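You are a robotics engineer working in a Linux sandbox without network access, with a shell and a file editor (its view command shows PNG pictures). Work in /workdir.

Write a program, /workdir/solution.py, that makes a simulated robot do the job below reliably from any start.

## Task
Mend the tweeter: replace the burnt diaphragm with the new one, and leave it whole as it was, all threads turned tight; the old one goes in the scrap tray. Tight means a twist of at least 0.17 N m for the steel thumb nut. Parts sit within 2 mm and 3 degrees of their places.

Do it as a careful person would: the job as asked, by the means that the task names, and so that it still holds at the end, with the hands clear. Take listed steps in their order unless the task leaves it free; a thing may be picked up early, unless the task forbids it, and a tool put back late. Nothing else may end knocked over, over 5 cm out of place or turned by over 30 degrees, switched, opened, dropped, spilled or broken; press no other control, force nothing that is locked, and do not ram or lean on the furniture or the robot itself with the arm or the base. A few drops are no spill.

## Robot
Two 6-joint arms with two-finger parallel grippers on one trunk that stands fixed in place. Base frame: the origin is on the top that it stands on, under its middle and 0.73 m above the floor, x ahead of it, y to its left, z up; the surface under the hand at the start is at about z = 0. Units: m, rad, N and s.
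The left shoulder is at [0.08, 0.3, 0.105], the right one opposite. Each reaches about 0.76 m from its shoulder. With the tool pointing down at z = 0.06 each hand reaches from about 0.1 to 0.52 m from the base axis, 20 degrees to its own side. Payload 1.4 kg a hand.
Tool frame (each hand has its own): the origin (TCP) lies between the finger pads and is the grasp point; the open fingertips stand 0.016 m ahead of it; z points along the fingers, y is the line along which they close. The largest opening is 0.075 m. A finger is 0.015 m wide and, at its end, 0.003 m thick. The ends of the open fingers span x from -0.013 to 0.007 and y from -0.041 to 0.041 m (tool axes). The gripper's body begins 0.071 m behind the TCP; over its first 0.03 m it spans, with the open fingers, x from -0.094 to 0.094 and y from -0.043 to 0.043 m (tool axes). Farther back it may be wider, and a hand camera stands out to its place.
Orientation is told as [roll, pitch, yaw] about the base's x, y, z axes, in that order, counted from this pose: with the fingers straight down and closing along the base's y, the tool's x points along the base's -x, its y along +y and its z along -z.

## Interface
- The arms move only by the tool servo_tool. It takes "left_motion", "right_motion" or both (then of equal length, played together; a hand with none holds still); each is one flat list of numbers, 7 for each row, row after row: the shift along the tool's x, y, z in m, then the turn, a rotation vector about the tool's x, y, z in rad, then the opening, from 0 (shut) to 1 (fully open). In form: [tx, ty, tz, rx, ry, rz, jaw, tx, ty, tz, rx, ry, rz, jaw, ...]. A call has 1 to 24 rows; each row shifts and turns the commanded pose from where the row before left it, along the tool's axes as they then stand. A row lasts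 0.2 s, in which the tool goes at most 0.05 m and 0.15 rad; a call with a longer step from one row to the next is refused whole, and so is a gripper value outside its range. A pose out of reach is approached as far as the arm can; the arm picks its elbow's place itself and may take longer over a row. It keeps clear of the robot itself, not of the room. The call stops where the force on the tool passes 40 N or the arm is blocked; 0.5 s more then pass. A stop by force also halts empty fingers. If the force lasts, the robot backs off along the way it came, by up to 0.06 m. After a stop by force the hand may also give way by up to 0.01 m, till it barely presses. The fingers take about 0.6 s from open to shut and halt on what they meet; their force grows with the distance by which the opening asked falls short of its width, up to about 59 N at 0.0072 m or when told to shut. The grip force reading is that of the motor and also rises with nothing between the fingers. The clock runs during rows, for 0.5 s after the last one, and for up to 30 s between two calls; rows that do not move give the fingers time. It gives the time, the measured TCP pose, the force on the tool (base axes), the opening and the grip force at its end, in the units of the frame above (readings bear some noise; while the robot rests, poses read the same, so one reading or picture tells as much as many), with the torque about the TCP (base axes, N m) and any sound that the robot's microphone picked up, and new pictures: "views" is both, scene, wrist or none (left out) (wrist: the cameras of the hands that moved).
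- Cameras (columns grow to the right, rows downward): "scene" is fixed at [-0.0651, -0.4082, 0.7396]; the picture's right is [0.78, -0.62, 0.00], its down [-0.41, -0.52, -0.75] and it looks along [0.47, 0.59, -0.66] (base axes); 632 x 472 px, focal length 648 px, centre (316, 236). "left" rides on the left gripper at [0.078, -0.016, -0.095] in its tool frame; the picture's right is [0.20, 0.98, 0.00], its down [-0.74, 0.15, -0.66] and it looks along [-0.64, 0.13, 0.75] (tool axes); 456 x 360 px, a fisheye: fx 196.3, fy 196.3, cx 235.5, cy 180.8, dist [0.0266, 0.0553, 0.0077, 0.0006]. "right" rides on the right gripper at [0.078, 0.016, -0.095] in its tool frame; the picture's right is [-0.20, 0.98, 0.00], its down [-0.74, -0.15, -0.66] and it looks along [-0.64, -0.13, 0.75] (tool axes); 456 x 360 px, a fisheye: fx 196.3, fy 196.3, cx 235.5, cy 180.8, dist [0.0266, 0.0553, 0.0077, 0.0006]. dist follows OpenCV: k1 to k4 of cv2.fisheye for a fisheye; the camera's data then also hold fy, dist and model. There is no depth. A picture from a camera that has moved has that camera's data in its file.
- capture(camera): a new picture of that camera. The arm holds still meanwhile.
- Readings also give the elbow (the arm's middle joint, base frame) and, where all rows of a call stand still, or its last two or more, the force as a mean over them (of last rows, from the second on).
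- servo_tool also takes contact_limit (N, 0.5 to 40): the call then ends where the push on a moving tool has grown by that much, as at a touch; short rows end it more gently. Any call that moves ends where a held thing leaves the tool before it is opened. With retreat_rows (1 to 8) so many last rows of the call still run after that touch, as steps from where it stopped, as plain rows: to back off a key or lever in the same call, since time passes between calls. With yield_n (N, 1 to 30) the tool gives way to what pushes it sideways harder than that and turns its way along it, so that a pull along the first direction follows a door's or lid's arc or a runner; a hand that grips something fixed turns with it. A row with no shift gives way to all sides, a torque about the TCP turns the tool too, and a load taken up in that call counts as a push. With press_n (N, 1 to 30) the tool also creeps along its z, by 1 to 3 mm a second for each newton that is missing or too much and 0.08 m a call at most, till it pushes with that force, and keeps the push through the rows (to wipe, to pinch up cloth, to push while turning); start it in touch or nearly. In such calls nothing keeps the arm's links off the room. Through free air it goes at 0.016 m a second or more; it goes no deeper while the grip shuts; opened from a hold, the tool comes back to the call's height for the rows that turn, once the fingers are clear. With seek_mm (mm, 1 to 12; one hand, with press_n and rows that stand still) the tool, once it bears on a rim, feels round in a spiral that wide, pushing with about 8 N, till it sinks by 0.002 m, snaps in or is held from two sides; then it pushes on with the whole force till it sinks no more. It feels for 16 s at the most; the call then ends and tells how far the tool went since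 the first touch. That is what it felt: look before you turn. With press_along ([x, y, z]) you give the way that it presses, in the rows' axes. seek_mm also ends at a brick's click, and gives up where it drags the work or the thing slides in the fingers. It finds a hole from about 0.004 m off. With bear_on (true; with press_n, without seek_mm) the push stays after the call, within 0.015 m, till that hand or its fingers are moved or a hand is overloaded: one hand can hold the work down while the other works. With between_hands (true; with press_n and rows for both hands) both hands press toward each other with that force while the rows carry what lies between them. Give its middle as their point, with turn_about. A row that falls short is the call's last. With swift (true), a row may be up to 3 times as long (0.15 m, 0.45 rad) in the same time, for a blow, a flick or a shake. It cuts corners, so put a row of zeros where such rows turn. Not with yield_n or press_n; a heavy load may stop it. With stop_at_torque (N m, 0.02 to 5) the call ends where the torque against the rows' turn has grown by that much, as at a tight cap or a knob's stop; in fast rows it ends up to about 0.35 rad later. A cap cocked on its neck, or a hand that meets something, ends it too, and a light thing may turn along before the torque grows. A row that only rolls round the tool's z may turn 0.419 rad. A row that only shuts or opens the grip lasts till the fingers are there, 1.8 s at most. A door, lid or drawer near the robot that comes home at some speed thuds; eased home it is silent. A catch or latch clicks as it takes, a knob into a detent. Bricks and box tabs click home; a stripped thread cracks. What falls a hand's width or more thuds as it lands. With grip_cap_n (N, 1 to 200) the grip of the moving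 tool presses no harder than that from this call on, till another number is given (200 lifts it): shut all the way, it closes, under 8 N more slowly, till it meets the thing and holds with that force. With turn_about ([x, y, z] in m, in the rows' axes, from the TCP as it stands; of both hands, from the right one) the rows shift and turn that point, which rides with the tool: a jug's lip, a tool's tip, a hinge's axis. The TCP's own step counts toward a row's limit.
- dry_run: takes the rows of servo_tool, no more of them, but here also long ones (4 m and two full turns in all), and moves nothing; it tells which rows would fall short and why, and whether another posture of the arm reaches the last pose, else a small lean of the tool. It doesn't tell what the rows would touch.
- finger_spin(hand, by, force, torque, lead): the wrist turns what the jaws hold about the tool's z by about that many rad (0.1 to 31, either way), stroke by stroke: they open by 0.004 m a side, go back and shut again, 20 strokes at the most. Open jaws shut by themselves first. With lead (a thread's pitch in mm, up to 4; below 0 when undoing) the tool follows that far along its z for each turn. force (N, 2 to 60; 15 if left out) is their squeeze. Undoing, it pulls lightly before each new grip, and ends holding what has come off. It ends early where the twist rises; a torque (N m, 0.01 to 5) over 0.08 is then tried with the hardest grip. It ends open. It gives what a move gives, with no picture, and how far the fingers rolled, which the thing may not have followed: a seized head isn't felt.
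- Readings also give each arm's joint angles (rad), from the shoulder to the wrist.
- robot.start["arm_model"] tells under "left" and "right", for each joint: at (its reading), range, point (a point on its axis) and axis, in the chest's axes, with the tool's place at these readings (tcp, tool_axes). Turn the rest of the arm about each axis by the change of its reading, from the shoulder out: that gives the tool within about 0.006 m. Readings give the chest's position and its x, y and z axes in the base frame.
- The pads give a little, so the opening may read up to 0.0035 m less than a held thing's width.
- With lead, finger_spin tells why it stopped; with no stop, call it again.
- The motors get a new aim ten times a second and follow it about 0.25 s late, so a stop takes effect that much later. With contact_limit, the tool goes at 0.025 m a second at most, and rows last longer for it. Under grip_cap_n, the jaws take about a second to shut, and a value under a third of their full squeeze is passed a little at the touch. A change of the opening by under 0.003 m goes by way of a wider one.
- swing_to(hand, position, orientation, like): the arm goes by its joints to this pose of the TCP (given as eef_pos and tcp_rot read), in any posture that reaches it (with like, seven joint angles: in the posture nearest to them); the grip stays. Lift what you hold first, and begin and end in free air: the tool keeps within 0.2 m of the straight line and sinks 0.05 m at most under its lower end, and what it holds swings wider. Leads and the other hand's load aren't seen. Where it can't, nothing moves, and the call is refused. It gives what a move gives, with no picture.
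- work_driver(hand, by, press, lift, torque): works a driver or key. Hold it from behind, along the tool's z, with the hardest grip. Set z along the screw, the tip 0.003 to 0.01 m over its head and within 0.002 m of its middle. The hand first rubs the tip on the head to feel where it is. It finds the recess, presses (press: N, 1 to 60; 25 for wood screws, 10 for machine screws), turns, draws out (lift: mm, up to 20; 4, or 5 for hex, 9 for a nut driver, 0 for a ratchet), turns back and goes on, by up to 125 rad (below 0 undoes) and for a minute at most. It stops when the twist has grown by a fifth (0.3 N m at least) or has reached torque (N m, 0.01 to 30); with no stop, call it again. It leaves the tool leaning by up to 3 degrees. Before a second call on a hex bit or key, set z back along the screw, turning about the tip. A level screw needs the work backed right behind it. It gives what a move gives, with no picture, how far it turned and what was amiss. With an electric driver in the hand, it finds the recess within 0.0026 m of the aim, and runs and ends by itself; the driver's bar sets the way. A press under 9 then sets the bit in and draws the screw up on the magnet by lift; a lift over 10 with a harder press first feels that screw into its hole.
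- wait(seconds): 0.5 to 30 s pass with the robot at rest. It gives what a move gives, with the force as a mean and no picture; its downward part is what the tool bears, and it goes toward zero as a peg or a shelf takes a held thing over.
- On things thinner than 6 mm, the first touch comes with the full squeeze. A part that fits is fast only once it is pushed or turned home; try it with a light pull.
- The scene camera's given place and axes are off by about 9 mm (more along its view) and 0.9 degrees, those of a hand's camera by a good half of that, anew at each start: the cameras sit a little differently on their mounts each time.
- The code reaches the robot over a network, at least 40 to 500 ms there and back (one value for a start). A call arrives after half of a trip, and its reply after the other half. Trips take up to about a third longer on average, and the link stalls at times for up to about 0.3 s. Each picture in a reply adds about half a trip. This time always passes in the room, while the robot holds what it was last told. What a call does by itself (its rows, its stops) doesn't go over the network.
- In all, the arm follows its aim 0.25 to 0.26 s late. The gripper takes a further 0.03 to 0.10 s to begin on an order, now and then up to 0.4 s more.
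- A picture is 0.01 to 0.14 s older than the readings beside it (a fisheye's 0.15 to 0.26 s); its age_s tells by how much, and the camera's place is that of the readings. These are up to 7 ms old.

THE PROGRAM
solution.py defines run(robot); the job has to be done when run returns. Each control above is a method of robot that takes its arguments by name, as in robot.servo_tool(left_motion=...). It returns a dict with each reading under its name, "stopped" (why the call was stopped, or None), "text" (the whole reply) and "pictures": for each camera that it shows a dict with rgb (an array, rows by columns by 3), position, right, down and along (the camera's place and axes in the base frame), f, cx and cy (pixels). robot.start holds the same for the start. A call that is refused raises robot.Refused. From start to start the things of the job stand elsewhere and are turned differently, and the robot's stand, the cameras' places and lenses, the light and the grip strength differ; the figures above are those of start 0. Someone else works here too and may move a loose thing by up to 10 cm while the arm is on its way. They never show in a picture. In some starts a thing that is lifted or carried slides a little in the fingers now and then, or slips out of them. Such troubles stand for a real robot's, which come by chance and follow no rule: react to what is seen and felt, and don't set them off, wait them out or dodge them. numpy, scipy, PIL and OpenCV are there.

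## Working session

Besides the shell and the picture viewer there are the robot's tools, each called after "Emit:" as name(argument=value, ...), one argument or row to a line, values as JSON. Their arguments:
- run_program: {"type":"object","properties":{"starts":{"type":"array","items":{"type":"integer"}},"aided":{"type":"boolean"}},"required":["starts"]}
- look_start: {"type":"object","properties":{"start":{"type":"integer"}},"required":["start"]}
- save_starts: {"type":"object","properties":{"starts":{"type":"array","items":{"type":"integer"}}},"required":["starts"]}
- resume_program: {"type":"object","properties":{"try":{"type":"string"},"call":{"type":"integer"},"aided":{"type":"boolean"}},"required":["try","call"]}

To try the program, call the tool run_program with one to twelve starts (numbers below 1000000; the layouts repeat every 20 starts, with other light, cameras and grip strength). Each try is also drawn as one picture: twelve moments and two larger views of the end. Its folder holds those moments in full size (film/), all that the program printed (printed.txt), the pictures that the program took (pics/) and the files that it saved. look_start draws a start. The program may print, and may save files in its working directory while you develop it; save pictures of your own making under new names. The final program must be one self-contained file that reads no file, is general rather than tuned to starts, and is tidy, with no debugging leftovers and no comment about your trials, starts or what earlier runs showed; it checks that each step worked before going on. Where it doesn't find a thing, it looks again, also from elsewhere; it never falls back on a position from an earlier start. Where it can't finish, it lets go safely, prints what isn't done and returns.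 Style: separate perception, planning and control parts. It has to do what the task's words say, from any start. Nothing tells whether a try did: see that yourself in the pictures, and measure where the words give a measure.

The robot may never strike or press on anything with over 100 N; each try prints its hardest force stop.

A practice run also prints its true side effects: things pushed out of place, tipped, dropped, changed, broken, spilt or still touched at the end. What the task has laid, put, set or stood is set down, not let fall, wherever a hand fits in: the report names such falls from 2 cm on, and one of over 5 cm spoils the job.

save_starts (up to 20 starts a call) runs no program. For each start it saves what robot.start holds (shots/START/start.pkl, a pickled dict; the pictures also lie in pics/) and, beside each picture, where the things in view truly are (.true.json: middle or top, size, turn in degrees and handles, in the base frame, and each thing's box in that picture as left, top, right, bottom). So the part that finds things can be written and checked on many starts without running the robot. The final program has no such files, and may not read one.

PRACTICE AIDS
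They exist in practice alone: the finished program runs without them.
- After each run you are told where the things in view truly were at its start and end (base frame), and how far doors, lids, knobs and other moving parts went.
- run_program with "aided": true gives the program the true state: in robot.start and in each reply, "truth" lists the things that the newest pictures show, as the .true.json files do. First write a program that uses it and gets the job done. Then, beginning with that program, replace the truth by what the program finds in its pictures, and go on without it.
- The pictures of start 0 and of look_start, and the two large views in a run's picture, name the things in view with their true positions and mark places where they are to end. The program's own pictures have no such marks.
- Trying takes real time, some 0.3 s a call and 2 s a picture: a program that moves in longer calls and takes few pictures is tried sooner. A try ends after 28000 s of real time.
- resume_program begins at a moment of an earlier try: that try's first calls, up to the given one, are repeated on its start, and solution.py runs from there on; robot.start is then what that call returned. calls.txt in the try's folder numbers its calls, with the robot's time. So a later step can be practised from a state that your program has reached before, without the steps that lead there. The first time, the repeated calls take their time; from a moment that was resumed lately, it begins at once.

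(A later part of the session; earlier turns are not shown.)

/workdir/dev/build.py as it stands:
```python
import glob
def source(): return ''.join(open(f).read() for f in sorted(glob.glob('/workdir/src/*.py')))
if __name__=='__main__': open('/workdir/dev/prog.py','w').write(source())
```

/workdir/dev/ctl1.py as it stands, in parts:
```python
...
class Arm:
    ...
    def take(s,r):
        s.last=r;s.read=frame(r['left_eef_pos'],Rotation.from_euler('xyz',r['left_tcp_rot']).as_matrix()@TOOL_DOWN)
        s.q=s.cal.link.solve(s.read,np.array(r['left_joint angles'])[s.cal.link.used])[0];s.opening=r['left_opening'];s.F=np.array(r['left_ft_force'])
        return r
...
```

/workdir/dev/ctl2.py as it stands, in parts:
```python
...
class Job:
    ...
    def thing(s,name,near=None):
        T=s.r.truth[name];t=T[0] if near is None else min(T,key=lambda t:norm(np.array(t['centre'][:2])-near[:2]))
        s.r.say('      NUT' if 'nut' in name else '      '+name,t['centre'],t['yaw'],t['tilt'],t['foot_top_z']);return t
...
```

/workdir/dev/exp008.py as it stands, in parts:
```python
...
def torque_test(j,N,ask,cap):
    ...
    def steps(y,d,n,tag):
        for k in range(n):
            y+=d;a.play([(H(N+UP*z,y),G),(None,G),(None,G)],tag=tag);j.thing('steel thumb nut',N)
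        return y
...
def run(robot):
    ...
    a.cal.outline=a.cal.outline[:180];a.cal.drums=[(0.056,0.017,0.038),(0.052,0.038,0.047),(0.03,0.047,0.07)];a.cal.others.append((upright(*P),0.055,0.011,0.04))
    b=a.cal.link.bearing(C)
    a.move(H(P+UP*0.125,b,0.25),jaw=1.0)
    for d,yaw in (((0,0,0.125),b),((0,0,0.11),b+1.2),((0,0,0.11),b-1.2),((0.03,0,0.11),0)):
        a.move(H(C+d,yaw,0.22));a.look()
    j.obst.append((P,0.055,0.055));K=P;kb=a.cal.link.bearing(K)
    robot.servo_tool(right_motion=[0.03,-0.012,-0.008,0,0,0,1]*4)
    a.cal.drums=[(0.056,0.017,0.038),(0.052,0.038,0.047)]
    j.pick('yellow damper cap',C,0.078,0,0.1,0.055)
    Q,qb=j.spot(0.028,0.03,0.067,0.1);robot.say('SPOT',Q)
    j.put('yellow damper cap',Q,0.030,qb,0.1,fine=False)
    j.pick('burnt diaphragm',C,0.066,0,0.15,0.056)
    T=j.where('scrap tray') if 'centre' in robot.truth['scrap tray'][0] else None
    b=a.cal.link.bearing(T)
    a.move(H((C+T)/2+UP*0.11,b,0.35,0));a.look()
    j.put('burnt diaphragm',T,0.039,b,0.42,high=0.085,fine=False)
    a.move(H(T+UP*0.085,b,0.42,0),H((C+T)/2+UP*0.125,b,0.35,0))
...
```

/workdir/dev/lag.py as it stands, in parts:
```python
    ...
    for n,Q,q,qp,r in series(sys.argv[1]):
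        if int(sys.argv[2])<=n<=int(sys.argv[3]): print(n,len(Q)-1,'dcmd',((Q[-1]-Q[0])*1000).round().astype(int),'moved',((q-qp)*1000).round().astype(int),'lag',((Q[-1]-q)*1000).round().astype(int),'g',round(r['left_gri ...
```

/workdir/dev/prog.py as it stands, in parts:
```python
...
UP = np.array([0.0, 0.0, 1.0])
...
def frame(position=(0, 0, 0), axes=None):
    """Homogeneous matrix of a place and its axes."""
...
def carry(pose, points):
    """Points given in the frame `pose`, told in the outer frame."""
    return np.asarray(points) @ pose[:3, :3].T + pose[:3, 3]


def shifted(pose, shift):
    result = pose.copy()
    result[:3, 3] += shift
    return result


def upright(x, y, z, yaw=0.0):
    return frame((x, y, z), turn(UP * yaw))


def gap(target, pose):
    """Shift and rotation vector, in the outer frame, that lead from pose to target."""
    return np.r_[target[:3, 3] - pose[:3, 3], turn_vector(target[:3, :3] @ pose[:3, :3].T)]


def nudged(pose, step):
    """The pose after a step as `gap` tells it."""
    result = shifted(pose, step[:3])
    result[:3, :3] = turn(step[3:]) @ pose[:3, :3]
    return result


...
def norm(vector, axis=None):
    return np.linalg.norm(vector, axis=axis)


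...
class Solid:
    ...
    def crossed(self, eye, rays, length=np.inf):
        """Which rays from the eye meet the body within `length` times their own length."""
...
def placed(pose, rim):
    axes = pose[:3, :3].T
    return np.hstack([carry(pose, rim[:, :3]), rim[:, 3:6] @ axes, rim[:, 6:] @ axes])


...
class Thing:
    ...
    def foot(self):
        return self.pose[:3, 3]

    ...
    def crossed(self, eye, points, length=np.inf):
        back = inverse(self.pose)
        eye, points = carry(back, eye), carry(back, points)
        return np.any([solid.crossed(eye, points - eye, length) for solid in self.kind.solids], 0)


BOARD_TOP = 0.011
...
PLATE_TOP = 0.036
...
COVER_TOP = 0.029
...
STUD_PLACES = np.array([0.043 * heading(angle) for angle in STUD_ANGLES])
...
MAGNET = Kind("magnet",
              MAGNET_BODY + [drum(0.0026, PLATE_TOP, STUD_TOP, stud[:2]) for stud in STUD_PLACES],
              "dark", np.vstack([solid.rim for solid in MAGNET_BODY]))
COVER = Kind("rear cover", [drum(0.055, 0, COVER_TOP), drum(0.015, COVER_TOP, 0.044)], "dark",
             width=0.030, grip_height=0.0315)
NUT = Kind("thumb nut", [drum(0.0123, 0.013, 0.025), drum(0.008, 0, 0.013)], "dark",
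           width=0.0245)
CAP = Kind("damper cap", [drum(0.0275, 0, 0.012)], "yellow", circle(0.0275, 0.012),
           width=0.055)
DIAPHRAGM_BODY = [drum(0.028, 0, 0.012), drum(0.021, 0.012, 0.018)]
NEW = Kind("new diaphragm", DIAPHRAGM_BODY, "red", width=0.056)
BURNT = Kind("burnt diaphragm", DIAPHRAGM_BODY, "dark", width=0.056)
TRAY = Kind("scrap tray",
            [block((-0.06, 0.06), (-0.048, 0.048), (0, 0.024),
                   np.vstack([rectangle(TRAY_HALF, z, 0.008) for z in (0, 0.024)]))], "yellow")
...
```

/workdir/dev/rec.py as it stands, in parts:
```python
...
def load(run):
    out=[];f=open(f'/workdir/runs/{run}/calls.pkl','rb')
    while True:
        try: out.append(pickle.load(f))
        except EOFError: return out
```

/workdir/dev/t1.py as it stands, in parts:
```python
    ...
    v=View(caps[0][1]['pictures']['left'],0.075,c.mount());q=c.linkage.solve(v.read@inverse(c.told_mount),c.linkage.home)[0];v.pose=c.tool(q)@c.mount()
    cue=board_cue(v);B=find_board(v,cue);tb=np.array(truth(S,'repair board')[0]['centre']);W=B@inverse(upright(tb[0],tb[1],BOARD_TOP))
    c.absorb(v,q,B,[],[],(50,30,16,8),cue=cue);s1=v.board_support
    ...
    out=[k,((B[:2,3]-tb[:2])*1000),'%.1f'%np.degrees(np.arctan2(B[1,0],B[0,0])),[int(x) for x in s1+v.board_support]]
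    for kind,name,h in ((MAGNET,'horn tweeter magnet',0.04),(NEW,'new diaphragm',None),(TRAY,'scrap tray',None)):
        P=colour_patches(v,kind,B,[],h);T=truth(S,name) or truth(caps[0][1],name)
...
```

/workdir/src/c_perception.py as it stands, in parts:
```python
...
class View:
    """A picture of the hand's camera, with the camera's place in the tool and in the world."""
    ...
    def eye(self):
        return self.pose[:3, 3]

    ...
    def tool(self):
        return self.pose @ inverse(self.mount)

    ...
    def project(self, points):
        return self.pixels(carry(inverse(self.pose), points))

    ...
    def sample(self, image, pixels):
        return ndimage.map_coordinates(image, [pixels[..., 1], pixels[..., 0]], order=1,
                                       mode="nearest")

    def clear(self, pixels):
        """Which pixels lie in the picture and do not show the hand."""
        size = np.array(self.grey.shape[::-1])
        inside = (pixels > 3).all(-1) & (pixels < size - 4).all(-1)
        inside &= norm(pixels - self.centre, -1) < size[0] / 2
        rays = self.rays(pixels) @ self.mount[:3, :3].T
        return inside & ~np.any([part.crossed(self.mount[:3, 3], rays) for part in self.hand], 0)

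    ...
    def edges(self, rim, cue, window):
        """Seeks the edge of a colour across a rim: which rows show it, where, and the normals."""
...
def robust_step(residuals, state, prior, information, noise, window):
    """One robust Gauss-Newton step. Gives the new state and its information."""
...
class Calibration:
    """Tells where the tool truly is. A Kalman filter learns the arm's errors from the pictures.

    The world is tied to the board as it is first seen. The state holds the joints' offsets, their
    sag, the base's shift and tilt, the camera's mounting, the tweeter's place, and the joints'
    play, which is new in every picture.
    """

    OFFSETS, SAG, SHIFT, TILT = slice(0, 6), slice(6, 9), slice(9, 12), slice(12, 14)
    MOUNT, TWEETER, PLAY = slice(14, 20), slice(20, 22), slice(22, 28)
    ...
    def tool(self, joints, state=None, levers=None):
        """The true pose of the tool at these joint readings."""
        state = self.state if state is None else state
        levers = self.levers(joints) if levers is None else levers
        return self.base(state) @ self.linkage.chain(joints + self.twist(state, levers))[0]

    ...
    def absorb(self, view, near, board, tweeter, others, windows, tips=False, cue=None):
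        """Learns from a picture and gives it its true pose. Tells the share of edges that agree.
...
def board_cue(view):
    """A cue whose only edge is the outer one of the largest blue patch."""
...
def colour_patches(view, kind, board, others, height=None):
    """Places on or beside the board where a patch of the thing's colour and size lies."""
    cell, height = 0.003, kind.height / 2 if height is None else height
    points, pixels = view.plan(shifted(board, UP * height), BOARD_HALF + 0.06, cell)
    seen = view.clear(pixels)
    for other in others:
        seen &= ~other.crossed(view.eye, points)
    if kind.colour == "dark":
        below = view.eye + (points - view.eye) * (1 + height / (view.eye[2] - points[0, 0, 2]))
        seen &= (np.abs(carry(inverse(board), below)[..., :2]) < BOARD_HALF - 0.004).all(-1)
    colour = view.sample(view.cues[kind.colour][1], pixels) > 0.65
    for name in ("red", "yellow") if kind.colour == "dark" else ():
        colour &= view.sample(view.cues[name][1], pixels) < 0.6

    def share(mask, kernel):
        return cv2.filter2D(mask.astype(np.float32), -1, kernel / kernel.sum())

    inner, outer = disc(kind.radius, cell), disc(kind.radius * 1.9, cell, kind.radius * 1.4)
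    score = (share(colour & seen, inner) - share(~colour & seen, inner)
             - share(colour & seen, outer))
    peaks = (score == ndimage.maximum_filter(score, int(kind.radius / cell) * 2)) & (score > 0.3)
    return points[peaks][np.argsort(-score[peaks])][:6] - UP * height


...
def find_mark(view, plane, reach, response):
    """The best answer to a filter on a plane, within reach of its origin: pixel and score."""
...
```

```bash
cd /workdir; python3 - <<'E'
s=open('src/c_perception.py').read()
s=s.replace("""    score = (share(colour & seen, inner) - share(~colour & seen, inner)
             - share(colour & seen, outer))
""","""    bare = view.sample(view.board, pixels) > 0.5
    score = share(colour & seen, inner) - share(bare & seen, inner) - share(colour & seen, outer)
""")
s+='''

def find_marks(view, thing, reach):
    """A nut's bore or the cover's holes: points of the thing, their pixels and scores."""
    points, response, least = {NUT: ([UP * NUT.height], nut_response, 0.3),
                               COVER: (STUD_PLACES + UP * COVER_TOP, hole_response, 0.2)
                               }.get(thing.kind, ([], None, 0))
    marks = []
    for point in points:
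        plane = thing.pose @ frame(point)
        if thing.kind is COVER and (not view.clear(view.project(plane[:3, 3] + [[0, 0, 0]]))[0]
                                    or thing.crossed(view.eye, plane[None, :3, 3] + UP * 0.002, 1)[0]):
            continue
        pixel, score = find_mark(view, plane, reach, response)
        if score > least:
            marks.append((point, pixel, score))
    return marks


def fit(view, thing, spread, others, windows, marks=(), axes=np.eye(3), pivot=0.0):
    """The thing's pose that fits its outline and marks best, and the share of edges that agree.

    `spread` tells how far it may have shifted along and turned about `axes`; it turns about the
    point that lies `pivot` above its foot.
    """
    state, information = np.zeros(6), np.diag(1 / np.square(spread))
    mark_points = np.reshape([mark[0] for mark in marks], (-1, 3))
    mark_pixels = np.reshape([mark[1] for mark in marks], (-1, 2))
    middle = thing.pose @ frame(UP * pivot)

    def pose(x):
        return nudged(middle, np.r_[axes @ x[:3], axes @ x[3:]]) @ frame(-UP * pivot)

    def residuals(x):
        across = ((view.project(carry(pose(x), rim[:, :3])) - found) * normals).sum(1)
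        return np.r_[across, (view.project(carry(pose(x), mark_points)) - mark_pixels).ravel()]

    for window in windows:
        outline = view.outline(Thing(thing.kind, pose(state)), others)
        outline = outline[:0] if thing.kind is NUT else outline
        shown, found, normals = view.edges(placed(pose(state), outline),
                                           view.cues[thing.kind.colour], window)
        rim = outline[shown]
        noise = np.r_[np.full(len(rim), 0.6), np.full(2 * len(marks), 0.3)]
        state = robust_step(residuals, state, np.zeros(6), information, noise, window)[0]
    agree = (np.abs(residuals(state)[:len(rim)]) < 1).sum()
    return pose(state), agree, len(outline), residuals(state)[len(rim):]
'''
open('src/c_perception.py','w').write(s)
E
python3 dev/build.py; cat > dev/t2.py <<'E'
import sys,time,pickle,os;sys.path.insert(0,'/workdir/dev')
from prog import *
from rec import load
np.set_printoptions(precision=1,suppress=True,linewidth=170)
KINDS={'new diaphragm':NEW,'burnt diaphragm':BURNT,'rear cover':COVER,'steel thumb nut':NUT,'yellow damper cap':CAP,'scrap tray':TRAY}
def replay(run):
    """views with calibrated poses (board from truth) and true things"""
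    L=load(run);S=L[0][2];c=Calibration(S);T={};out=[];q=c.linkage.home
    def note(r):
        N={}
        for t in r.get('truth') or []:
            if 'centre' in t and 'size' in t: N.setdefault(t['name'],[]).append(t)
        T.update(N)
    note(S);tb=T['repair board'][0]['centre'];B=upright(tb[0],tb[1],BOARD_TOP);m=T['horn tweeter magnet'][0]['centre'];c.state[c.TWEETER]=m[:2];k=0
    for n,(nm,kw,r) in enumerate(L):
        note(r)
        if 'left_opening' in r: last=r;q=np.array(r['left_joint angles'])[c.linkage.used]
        if nm!='capture' or 'left' not in r['pictures']: continue
        v=View(r['pictures']['left'],last['left_opening'],c.mount());v.n=n;v.grip=last['left_grip_force']
        th=[Thing(kd,upright(*t['centre'][:2],t['centre'][2]-kd.height/2,np.radians(t['yaw']+(90 if kd is COVER else 0)))) for nm,kd in KINDS.items() for t in T.get(nm,[])]
        M=Thing(MAGNET,upright(*c.state[c.TWEETER],BOARD_TOP));tw=[M]
        if any(t.kind is COVER and norm(t.foot-M.foot-UP*PLATE_TOP)<0.002 for t in th): tw.append(Thing(COVER,shifted(M.pose,UP*PLATE_TOP)))
        oth=[t for t in th if not(len(tw)>1 and t.kind is COVER)]
        if k==0:
            c.absorb(v,q,B,[],[],(50,30,16,8),cue=board_cue(v)) if run[:3]=='009' else None
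        k+=1;c.absorb(v,q,B,tw,oth,(22,14,8,4,2.5,2) if k<5 else (8,4,2.5,2),tips=k in ((5,9) if run[:3]=='009' else (3,7)))
        v.things=th;v.M=Thing(MAGNET,upright(*c.state[c.TWEETER],BOARD_TOP));v.k=k;out.append(v)
    return out
def views(run):
    f=f'/tmp/views_{run}.pkl'
    if not os.path.exists(f):
        V=replay(run);pickle.dump([(v.n,v.k,v.pose,v.mount,v.opening,v.grip,v.M.pose,[(t.kind.name,t.pose) for t in v.things]) for v in V],open(f,'wb'))
    L=load(run);K={k.name:k for k in KINDS.values()};V=[]
    for n,k,pose,mount,o,g,M,th in pickle.load(open(f,'rb')):
        v=View(L[n][2]['pictures']['left'],o,mount);v.n,v.k,v.pose,v.grip,v.M=n,k,pose,g,Thing(MAGNET,M);v.things=[Thing(K[a],b) for a,b in th];V.append(v)
    return V
if __name__=='__main__':
    from collections import defaultdict
    R=defaultdict(list);rng=np.random.default_rng(0)
    for run in sys.argv[1:]:
        for v in views(run):
            if v.k<8: continue
            for t in v.things:
                d=norm(t.foot+UP*t.kind.height-v.tool[:3,3]);inside=any(o.kind is COVER and o is not t and norm((o.foot-t.foot)[:2])<0.02 for o in v.things)
                if d>(0.2 if t.kind is TRAY else 0.1) or (inside and t.kind is not NUT) or t.kind is BURNT or not v.clear(v.project(t.foot[None]+UP*t.kind.height))[0]: continue
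                held=v.grip>5 and norm((t.foot-v.tool[:3,3])[:2])<0.012
                g=Thing(t.kind,shifted(t.pose,np.r_[rng.normal(0,0.002,2),0]))
                oth=[o for o in v.things if o is not t and norm(o.foot[:2]-t.foot[:2])>0.01 and t.kind.colour=='dark']+([v.M] if t.kind is COVER else [])
                marks=find_marks(v,g,0.008)
                P,ag,no,mr=fit(v,g,[0.01,0.01,0.0003,0.003,0.003,0.2],oth,(10,5,2.5,2),marks)
                e=gap(P,t.pose);P2=fit(v,Thing(t.kind,P),[0.01,0.01,0.004,0.05,0.05,0.2],oth,(4,2.5,2),marks)[0];e2=gap(P2,t.pose)
                R[t.kind.name,held].append((run,v.n,*(e[:2]*1000),np.degrees(e[5]),*(e2[:3]*1000),*np.degrees(e2[3:5]),ag,no,len(marks),min([m[2] for m in marks],default=0),np.abs(mr).max(initial=0)))
    for key,rows in sorted(R.items()):
        A=np.array([r[2:] for r in rows],float);np.set_printoptions(precision=2)
        print(key,len(A),'\n  med',np.median(A,0),'\n  sd ',A.std(0))
        bad=[r for r in rows if np.hypot(*r[2:4])>1.5 or (key[0]=='rear cover' and abs(r[4])>1.2)]
        for r in bad[:8]: print('     ',r[0][:3],r[0][9:],r[1],np.array(r[2:],float).round(1))
E
python3 dev/t2.py 008_start0 007_start6 006_start1 006_start5 009_start7 009_start10 009_start17 009_start18
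```

```text
('damper cap', False) 15 
  med [-1.14  0.29  0.01 -0.24  0.38 -0.77 -0.47 -1.09 41.   41.    0.    0.    0.  ] 
  sd  [0.53 0.68 0.01 0.46 0.34 0.7  0.64 0.61 1.01 0.75 0.   0.   0.  ]
      008 0 118 [-1.3  0.8  0.  -0.9  0.6  0.1 -0.7 -1.1 41.  41.   0.   0.   0. ]
      008 0 122 [ 0.4  1.6  0.   0.3  1.   0.  -1.9  0.2 41.  41.   0.   0.   0. ]
      008 0 134 [-1.7  0.   0.   0.4  0.3 -2.  -0.4 -2.2 37.  38.   0.   0.   0. ]
      008 0 227 [-1.3  1.1  0.  -0.6  0.7 -0.5 -0.7 -1.  41.  41.   0.   0.   0. ]
      007 6 124 [ 0.2  1.5  0.   0.1  0.7 -0.3 -2.  -0.1 41.  41.   0.   0.   0. ]
('damper cap', np.True_) 11 
  med [-1.81  0.23  0.01 -1.2   0.31 -0.82 -0.4  -1.03 30.   30.    0.    0.    0.  ] 
  sd  [0.39 0.74 0.01 0.61 0.58 0.75 0.38 0.55 0.39 0.39 0.   0.   0.  ]
      008 0 137 [-2.2  0.2  0.  -0.8  0.5 -1.2  0.  -1.8 30.  30.   0.   0.   0. ]
      008 0 139 [-2.6 -0.4  0.  -1.6 -0.1 -1.   0.3 -1.  29.  29.   0.   0.   0. ]
      008 0 141 [-2.1  1.2  0.  -1.7  1.  -0.  -0.4 -0.9 30.  30.   0.   0.   0. ]
      008 0 143 [-1.8  0.4  0.  -1.3  0.2 -0.1 -0.4 -1.  29.  29.   0.   0.   0. ]
      008 0 145 [-1.4  1.   0.  -1.2  1.   0.2 -0.1 -0.8 30.  30.   0.   0.   0. ]
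      008 0 230 [-1.7  0.4  0.  -1.5  0.3  0.4 -0.7 -0.7 30.  30.   0.   0.   0. ]
      008 0 232 [-2.1  2.   0.  -1.8  1.7  0.  -0.9 -0.5 30.  30.   0.   0.   0. ]
      008 0 234 [-1.8 -0.3  0.  -0.6 -0.2 -0.8 -0.7 -1.7 30.  30.   0.   0.   0. ]
('new diaphragm', np.False_) 42 
  med [-0.11  0.83 -0.01  0.07  0.93 -0.6  -0.23  0.28 45.   46.    0.    0.    0.  ] 
  sd  [3.5  1.74 0.01 3.45 1.74 0.51 0.4  0.54 8.29 6.33 0.   0.   0.  ]
      008 0 33 [-1.2  1.5  0.  -1.3  1.5  0.2 -0.5  0.1 26.  26.   0.   0.   0. ]
      007 6 33 [-0.9  1.4  0.  -1.   1.4  0.4 -0.1 -0.  21.  21.   0.   0.   0. ]
      009 10 63 [ 0.2  1.8 -0.   0.5  1.9 -0.6  0.2  0.1 43.  46.   0.   0.   0. ]
      009 18 24 [-22.9  11.7   0.  -22.3  11.7  -0.7  -0.5  -0.2  36.   38.    0.    0.    0. ]
      009 18 33 [-0.3  1.6 -0.   0.1  1.6 -0.7 -0.  -0.  46.  47.   0.   0.   0. ]
('new diaphragm', np.True_) 25 
  med [-0.21  0.72 -0.    0.36  0.59 -0.98 -0.47 -0.39 24.   39.    0.    0.    0.  ] 
  sd  [0.75 0.77 0.01 0.88 0.71 0.92 0.68 0.53 7.82 2.89 0.   0.   0.  ]
      009 7 30 [-2.4  0.9 -0.  -1.3  1.  -2.6 -0.2  0.3 21.  41.   0.   0.   0. ]
      009 10 37 [-0.9  1.5 -0.  -0.5  1.6 -0.9 -0.5  0.3 21.  39.   0.   0.   0. ]
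      009 10 52 [-1.8  2.2 -0.  -0.6  2.5 -2.3 -0.5  0.3 19.  36.   0.   0.   0. ]
      009 10 59 [ 0.5  1.6  0.   0.8  1.6 -0.3 -0.5 -0.7 35.  36.   0.   0.   0. ]
      009 17 37 [-0.3  1.7 -0.   0.1  1.5 -0.8 -0.7 -0.5 40.  40.   0.   0.   0. ]
      009 18 30 [-0.1  1.7 -0.   0.4  1.7 -1.  -0.7 -0.1 39.  43.   0.   0.   0. ]
      009 18 53 [-0.2  1.7 -0.   0.4  1.5 -1.1 -1.2 -0.1 31.  37.   0.   0.   0. ]
      009 18 60 [-0.5  1.5 -0.   0.3  1.4 -1.1 -1.4 -0.6 31.  36.   0.   0.   0. ]
('rear cover', False) 48 
  med [-0.11  0.58 -0.4  -0.2   0.55  0.09 -0.18  0.57 47.5  49.5   3.    0.32  6.1 ] 
  sd  [ 1.81  2.17  4.06  3.6   2.84  4.08  3.48  2.31 23.71 15.29  0.34  0.09  4.5 ]
      008 0 41 [ 2.   2.5  3.7  7.3  2.8 -7.   0.7 -1.9  3.  36.   3.   0.3  5. ]
      008 0 91 [-0.1  0.4  1.8  0.2  0.2  0.9 -2.3  2.8 51.  51.   3.   0.4  6.4]
      007 6 18 [ 0.8 -2.2  6.1  0.9 -1.7 -1.4  1.7  0.6 11.  22.   3.   0.3  6.1]
      007 6 39 [ 3.1  0.9 -4.1  9.1  1.2 -7.4 -2.2 -0.  11.  37.   3.   0.4  9.7]
      007 6 56 [ 1.4 -0.2 -5.6 -1.1 -0.1  2.1 -0.7  3.  20.  36.   3.   0.4 12.7]
      007 6 95 [-0.3  0.4  1.3 -0.7  1.4  1.   4.5  1.9 50.  52.   3.   0.4  6.1]
      006 1 16 [-0.7  0.9 -8.7 -0.5  0.9  0.1 -0.1 -0.5 49.  50.   3.   0.3 14.6]
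      006 1 18 [ 5.4 -1.6 -1.4  7.  -2.5 -5.8 -2.   1.4  3.  43.   3.   0.2 12. ]
('rear cover', np.True_) 27 
  med [ 0.11  0.35 -0.44 -0.25  0.35  0.44 -0.07  0.86 35.   50.    2.    0.59  0.41] 
  sd  [ 1.09  1.17  1.57  0.73  0.85  0.71  0.82  0.99 12.11 10.4   0.    0.1   1.73]
      008 0 109 [-1.   1.2 -0.2 -1.1  1.1  1.  -0.3 -0.  45.  73.   2.   0.6  0.4]
      008 0 267 [-0.6  1.6 -0.5 -1.2  1.6  0.7  0.   1.5 67.  74.   2.   0.7  0.9]
      008 0 293 [ 2.4 -2.  -5.3  0.2 -1.5  3.2 -1.9  4.1 27.  45.   2.   0.4  8. ]
      007 6 103 [ 4.6 -4.8 -6.9  2.7 -2.8 -0.4  2.6  2.2  8.  39.   2.   0.4  0.4]
('scrap tray', False) 11 
  med [-0.35 -1.28 -0.25 -0.03 -1.55 -0.63  0.45 -0.05 32.   37.    0.    0.    0.  ] 
  sd  [ 0.35  0.55  0.37  0.38  0.88  0.58  0.35  0.18 12.69  9.24  0.    0.    0.  ]
      008 0 169 [-0.3 -1.5  0.  -0.3 -1.5  0.   0.   0.   0.  38.   0.   0.   0. ]
      006 5 33 [-0.6 -1.4 -0.7 -0.  -2.1 -1.2  0.5 -0.  35.  38.   0.   0.   0. ]
      006 5 52 [-0.4 -1.5 -0.6  0.1 -2.2 -0.9  0.4 -0.1 34.  36.   0.   0.   0. ]
('scrap tray', np.True_) 2 
  med [-4.16  3.71 -0.37 -4.19  3.8  -0.49  0.77  0.6  29.5  39.    0.    0.    0.  ] 
  sd  [4.15 4.31 0.14 4.44 4.64 0.46 1.05 0.49 7.5  1.   0.   0.   0.  ]
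      008 0 171 [-8.3  8.  -0.5 -8.6  8.4 -0.   1.8  1.1 22.  40.   0.   0.   0. ]
('thumb nut', False) 90 
  med [-1.07  0.86 -0.   -1.07  0.86 -0.   -0.   -0.    0.    0.    1.    0.79  0.  ] 
  sd  [0.45 0.6  0.   0.45 0.6  0.   0.   0.   0.   0.   0.   0.09 0.  ]
      008 0 16 [-1.6  1.3 -0.  -1.6  1.3 -0.  -0.  -0.   0.   0.   1.   0.9  0. ]
      008 0 16 [-1.6  0.9 -0.  -1.6  0.9 -0.  -0.  -0.   0.   0.   1.   0.7  0. ]
      008 0 18 [-1.6  1.  -0.  -1.6  1.  -0.  -0.  -0.   0.   0.   1.   0.9  0. ]
      008 0 18 [-1.5  0.5 -0.  -1.5  0.5 -0.  -0.  -0.   0.   0.   1.   0.7  0. ]
      008 0 37 [-2.1  1.1 -0.  -2.1  1.1 -0.  -0.  -0.   0.   0.   1.   0.7  0. ]
      008 0 39 [-1.6  0.6  0.  -1.6  0.6 -0.  -0.   0.   0.   0.   1.   0.7  0. ]
      008 0 41 [-1.4  0.7  0.  -1.4  0.7 -0.  -0.  -0.   0.   0.   1.   0.8  0. ]
      008 0 61 [-0.9  1.6  0.  -0.9  1.6 -0.   0.  -0.   0.   0.   1.   0.7  0. ]
('thumb nut', np.True_) 28 
  med [-0.85  0.76 -0.   -0.85  0.76 -0.   -0.   -0.    0.    0.    1.    0.78  0.  ] 
  sd  [0.55 0.66 0.   0.56 0.66 0.   0.   0.   0.   0.   0.   0.1  0.  ]
      008 0 33 [-1.8  1.2  0.  -1.8  1.2 -0.   0.  -0.   0.   0.   1.   0.7  0. ]
      008 0 57 [-1.7  1.1 -0.  -1.7  1.1 -0.   0.  -0.   0.   0.   1.   0.7  0. ]
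      007 6 33 [-1.6  1.1 -0.  -1.6  1.1 -0.  -0.  -0.   0.   0.   1.   0.7  0. ]
      007 6 58 [-1.1  1.7 -0.  -1.1  1.7 -0.  -0.  -0.   0.   0.   1.   0.7  0. ]
      006 1 55 [-1.   1.2 -0.  -1.   1.2 -0.  -0.   0.   0.   0.   1.   0.8  0. ]
      006 5 35 [-1.2  1.  -0.  -1.2  1.   0.  -0.   0.   0.   0.   1.   0.8  0. ]
      006 5 37 [-2.   3.1 -0.  -2.   3.1 -0.  -0.  -0.   0.   0.   1.   0.4  0. ]
      006 5 47 [-1.4  0.6  0.  -1.4  0.6 -0.   0.  -0.   0.   0.   1.   0.8  0. ]
```

```bash
cd /workdir; ls; ls src dev runs; wc -l src/*.py dev/*.py; cat src/a_geometry.py src/b_things.py
```

```text
dev
pics
runs
shots
solution.py
src
start0
v
dev:
__pycache__
base.py
build.py
core1.py
ctl1.py
ctl2.py
exp008.py
kin.py
lag.py
mont.py
pic.py
poses.pkl
prog.py
rec.py
sq.py
study1.py
study2.py
study3.py
study4.py
study5.py
sv.py
t1.py
t2.py
tq.py
vis0.py

runs:
002_start0
003_start0
003_start1
003_start5
004_start0
005_start0
006_start0
006_start1
006_start13
006_start5
007_start0
007_start2
007_start3
007_start6
008_start0
009_start10
009_start11
009_start12
009_start14
009_start15
009_start16
009_start17
009_start18
009_start4
009_start7
009_start8
009_start9

src:
a_geometry.py
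b_things.py
c_perception.py
   127 src/a_geometry.py
   131 src/b_things.py
   399 src/c_perception.py
    32 dev/base.py
     3 dev/build.py
   146 dev/core1.py
    65 dev/ctl1.py
    93 dev/ctl2.py
    68 dev/exp008.py
    34 dev/kin.py
    19 dev/lag.py
    17 dev/mont.py
    15 dev/pic.py
   657 dev/prog.py
    37 dev/rec.py
     9 dev/sq.py
    51 dev/study1.py
    36 dev/study2.py
    37 dev/study3.py
    29 dev/study4.py
    16 dev/study5.py
    15 dev/sv.py
    16 dev/t1.py
    57 dev/t2.py
     5 dev/tq.py
    74 dev/vis0.py
  2188 total
import cv2
import numpy as np
from scipy import ndimage
from scipy.spatial import ConvexHull
from scipy.spatial.transform import Rotation

UP = np.array([0.0, 0.0, 1.0])
TOOL_DOWN = np.diag([-1.0, 1.0, -1.0])


def turn(vector):
    """Rotation matrix of a rotation vector."""
    return cv2.Rodrigues(np.asarray(vector, float))[0]


def turn_vector(matrix):
    """Rotation vector of a rotation matrix."""
    return Rotation.from_matrix(matrix).as_rotvec()


def frame(position=(0, 0, 0), axes=None):
    """Homogeneous matrix of a place and its axes."""
    result = np.eye(4)
    result[:3, 3] = position
    if axes is not None:
        u, _, v = np.linalg.svd(axes)
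        result[:3, :3] = u @ v
    return result


def inverse(pose):
    result = np.eye(4)
    result[:3, :3] = pose[:3, :3].T
    result[:3, 3] = -pose[:3, :3].T @ pose[:3, 3]
    return result


def carry(pose, points):
    """Points given in the frame `pose`, told in the outer frame."""
    return np.asarray(points) @ pose[:3, :3].T + pose[:3, 3]


def shifted(pose, shift):
    result = pose.copy()
    result[:3, 3] += shift
    return result


def upright(x, y, z, yaw=0.0):
    return frame((x, y, z), turn(UP * yaw))


def gap(target, pose):
    """Shift and rotation vector, in the outer frame, that lead from pose to target."""
    return np.r_[target[:3, 3] - pose[:3, 3], turn_vector(target[:3, :3] @ pose[:3, :3].T)]


def nudged(pose, step):
    """The pose after a step as `gap` tells it."""
    result = shifted(pose, step[:3])
    result[:3, :3] = turn(step[3:]) @ pose[:3, :3]
    return result


def hand_pose(position, yaw, lean=0.0):
    """Tool pose with the fingers down; `lean` tips them away from the camera's side."""
    return frame(position, turn(UP * yaw) @ turn((0, -lean, 0)) @ TOOL_DOWN)


def heading(angle):
    return np.array([np.cos(angle), np.sin(angle), 0.0])


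def wrap(angle, period=2 * np.pi):
    return (angle + period / 2) % period - period / 2


def norm(vector, axis=None):
    return np.linalg.norm(vector, axis=axis)


class Linkage:
    """The arm's nominal kinematics, over its six real joints."""

    def __init__(self, start, side):
        model = start["arm_model"][side]
        chest = frame(start["chest position"], np.array(start["chest axes"]).T)
        self.used = [i for i, axis in enumerate(model["axis"]) if norm(axis) > 0.5]
        self.home = np.array(model["at"])[self.used]
        self.limits = np.array(model["range"])[self.used]
        self.points = carry(chest, np.array(model["point"])[self.used])
        axes = np.array(model["axis"])[self.used] @ chest[:3, :3].T
        self.axes = axes / norm(axes, 1)[:, None]
        self.tool = chest @ frame(model["tcp"], np.array(model["tool_axes"]).T)

    def chain(self, joints):
        """Tool pose, and a point on and the direction of each joint's axis."""
        pose, points, axes = np.eye(4), [], []
        for point, axis, angle in zip(self.points, self.axes, joints - self.home):
            points.append(carry(pose, point))
            axes.append(pose[:3, :3] @ axis)
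            step = np.eye(4)
            step[:3, :3] = turn(axis * angle)
            step[:3, 3] = point - step[:3, :3] @ point
            pose = pose @ step
        return pose @ self.tool, np.array(points), np.array(axes)

    def solve(self, target, joints):
        """Joint angles near `joints` that give the target pose, and how far they miss it."""
        joints = np.array(joints, float)
        for _ in range(40):
            pose, points, axes = self.chain(joints)
            error = gap(target, pose)
            if norm(error) < 1e-6:
                break
            jacobian = np.vstack([np.cross(axes, pose[:3, 3] - points).T, axes.T])
            step = np.linalg.solve(jacobian.T @ jacobian + 1e-7 * np.eye(6), jacobian.T @ error)
            joints += step * min(1.0, 0.4 / np.abs(step).max())
            joints[2] = max(joints[2], 0.4)
        return joints, norm(error)

    def margin(self, joints):
        return np.minimum(joints - self.limits[:, 0], self.limits[:, 1] - joints).min()

    def bearing(self, position):
        """The direction in which the arm stretches to reach a place."""
        return np.arctan2(position[1] - self.points[0][1], position[0] - self.points[0][0])


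# ---------------------------------------------------------------------------------------------
# What is known of the things: sizes in metres, each from its foot
# ---------------------------------------------------------------------------------------------

class Solid:
    """A convex body. `rim` rows hold a point, its outward normal and the rim's direction."""

    def __init__(self, corners, rim=()):
        self.corners = np.asarray(corners, float)
        self.planes = np.unique(ConvexHull(self.corners).equations.round(9), axis=0)
        self.rim = np.reshape(rim, (-1, 9))

    def distance(self, points):
        return (points @ self.planes[:, :3].T + self.planes[:, 3]).max(axis=-1)

    def crossed(self, eye, rays, length=np.inf):
        """Which rays from the eye meet the body within `length` times their own length."""
        slope = rays @ self.planes[:, :3].T
        slope = np.where(np.abs(slope) < 1e-12, 1e-12, slope)
        meeting = -(self.planes[:, :3] @ eye + self.planes[:, 3]) / slope
        entry = np.where(slope < 0, meeting, 0).max(axis=-1)
        return entry < np.where(slope > 0, meeting, length).min(axis=-1)


def circle(radius, z, centre=(0, 0)):
    count = max(16, int(radius * 1500))
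    angles = np.arange(count) * 2 * np.pi / count
    outward = np.c_[np.cos(angles), np.sin(angles), np.zeros(count)]
    return np.hstack([np.r_[centre, z] + radius * outward, outward, np.cross(UP, outward)])


def rectangle(half, z, corner):
    rows = []
    for quarter in range(4):
        outward = heading(quarter * np.pi / 2)
        along = np.cross(UP, outward)
        reach = half[1 - quarter % 2] - corner
        rows += [np.r_[outward * half[quarter % 2] + along * step + UP * z, outward, along]
                 for step in np.linspace(-reach, reach, int(reach / 0.004))]
    return np.array(rows)


def drum(radius, low, high, centre=(0, 0)):
    rim = np.vstack([circle(radius, low, centre), circle(radius, high, centre)])
    return Solid(rim[:, :3], rim)


def block(x_range, y_range, z_range, rim=()):
    return Solid([(x, y, z) for x in x_range for y in y_range for z in z_range], rim)


def placed(pose, rim):
    axes = pose[:3, :3].T
    return np.hstack([carry(pose, rim[:, :3]), rim[:, 3:6] @ axes, rim[:, 6:] @ axes])


class Kind:
    """A sort of thing: its bodies, the colour that tells it, and where the fingers take it."""

    def __init__(self, name, solids, colour, outline=None, width=0.0, grip_height=0.0, leans=()):
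        self.name, self.solids, self.colour = name, solids, colour
        self.outline = np.vstack([solid.rim for solid in solids]) if outline is None else outline
        self.width, self.grip_height, self.leans = width, grip_height, leans
        self.points = np.vstack([solid.corners for solid in solids])
        self.radius = norm(self.points[:, :2], 1).max()
        self.height = self.points[:, 2].max()


class Thing:
    def __init__(self, kind, pose):
        self.kind, self.pose = kind, pose

    @property
    def foot(self):
        return self.pose[:3, 3]

    def distance(self, points):
        local = carry(inverse(self.pose), points)
        return np.min([solid.distance(local) for solid in self.kind.solids], axis=0)

    def crossed(self, eye, points, length=np.inf):
        back = inverse(self.pose)
        eye, points = carry(back, eye), carry(back, points)
        return np.any([solid.crossed(eye, points - eye, length) for solid in self.kind.solids], 0)


BOARD_TOP = 0.011
BOARD_HALF = np.array([0.1626, 0.368])
BOARD_RIM = rectangle(BOARD_HALF, 0.0, 0.04)

PLATE_TOP = 0.036
CAP_SEAT = 0.048
COVER_TOP = 0.029
STUD_TOP = 0.077
STUD_ANGLES = np.arange(3) * 2 * np.pi / 3
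STUD_PLACES = np.array([0.043 * heading(angle) for angle in STUD_ANGLES])
THREAD_PITCH = 0.0008
THREAD_LENGTH = 0.0048
TRAY_HALF = np.array([0.06, 0.048])
TRAY_WALL = 0.004

MAGNET_BODY = [drum(0.056, 0.006, 0.027), drum(0.053, 0.027, PLATE_TOP)]
MAGNET = Kind("magnet",
              MAGNET_BODY + [drum(0.0026, PLATE_TOP, STUD_TOP, stud[:2]) for stud in STUD_PLACES],
              "dark", np.vstack([solid.rim for solid in MAGNET_BODY]))
COVER = Kind("rear cover", [drum(0.055, 0, COVER_TOP), drum(0.015, COVER_TOP, 0.044)], "dark",
             width=0.030, grip_height=0.0315)
NUT = Kind("thumb nut", [drum(0.0123, 0.013, 0.025), drum(0.008, 0, 0.013)], "dark",
           width=0.0245)
CAP = Kind("damper cap", [drum(0.0275, 0, 0.012)], "yellow", circle(0.0275, 0.012),
           width=0.055)
DIAPHRAGM_BODY = [drum(0.028, 0, 0.012), drum(0.021, 0.012, 0.018)]
NEW = Kind("new diaphragm", DIAPHRAGM_BODY, "red", width=0.056)
BURNT = Kind("burnt diaphragm", DIAPHRAGM_BODY, "dark", width=0.056)
TRAY = Kind("scrap tray",
            [block((-0.06, 0.06), (-0.048, 0.048), (0, 0.024),
                   np.vstack([rectangle(TRAY_HALF, z, 0.008) for z in (0, 0.024)]))], "yellow")

FINGERTIP = np.array([0.0038, 0.0022, 0.016])
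FINGER = np.array([(0.006, -0.001, 0.018), (0.006, 0.005, 0.018), (-0.008, -0.001, 0.018),
                   (-0.008, 0.005, 0.018), (0.007, -0.001, -0.06), (0.005, 0.026, -0.052),
                   (-0.08, -0.001, -0.06), (-0.08, 0.026, -0.052), (0.005, 0.026, -0.075),
                   (0.005, -0.001, -0.075)])
PALM = block((-0.1, 0), (-0.066, 0.066), (-0.3, -0.064))
CAMERA = block((0.06, 0.098), (-0.036, 0.004), (-0.115, -0.08))


def fingers(opening):
    return [Solid((FINGER + (0, opening / 2, 0)) * (1, side, 1)) for side in (1, -1)]
```

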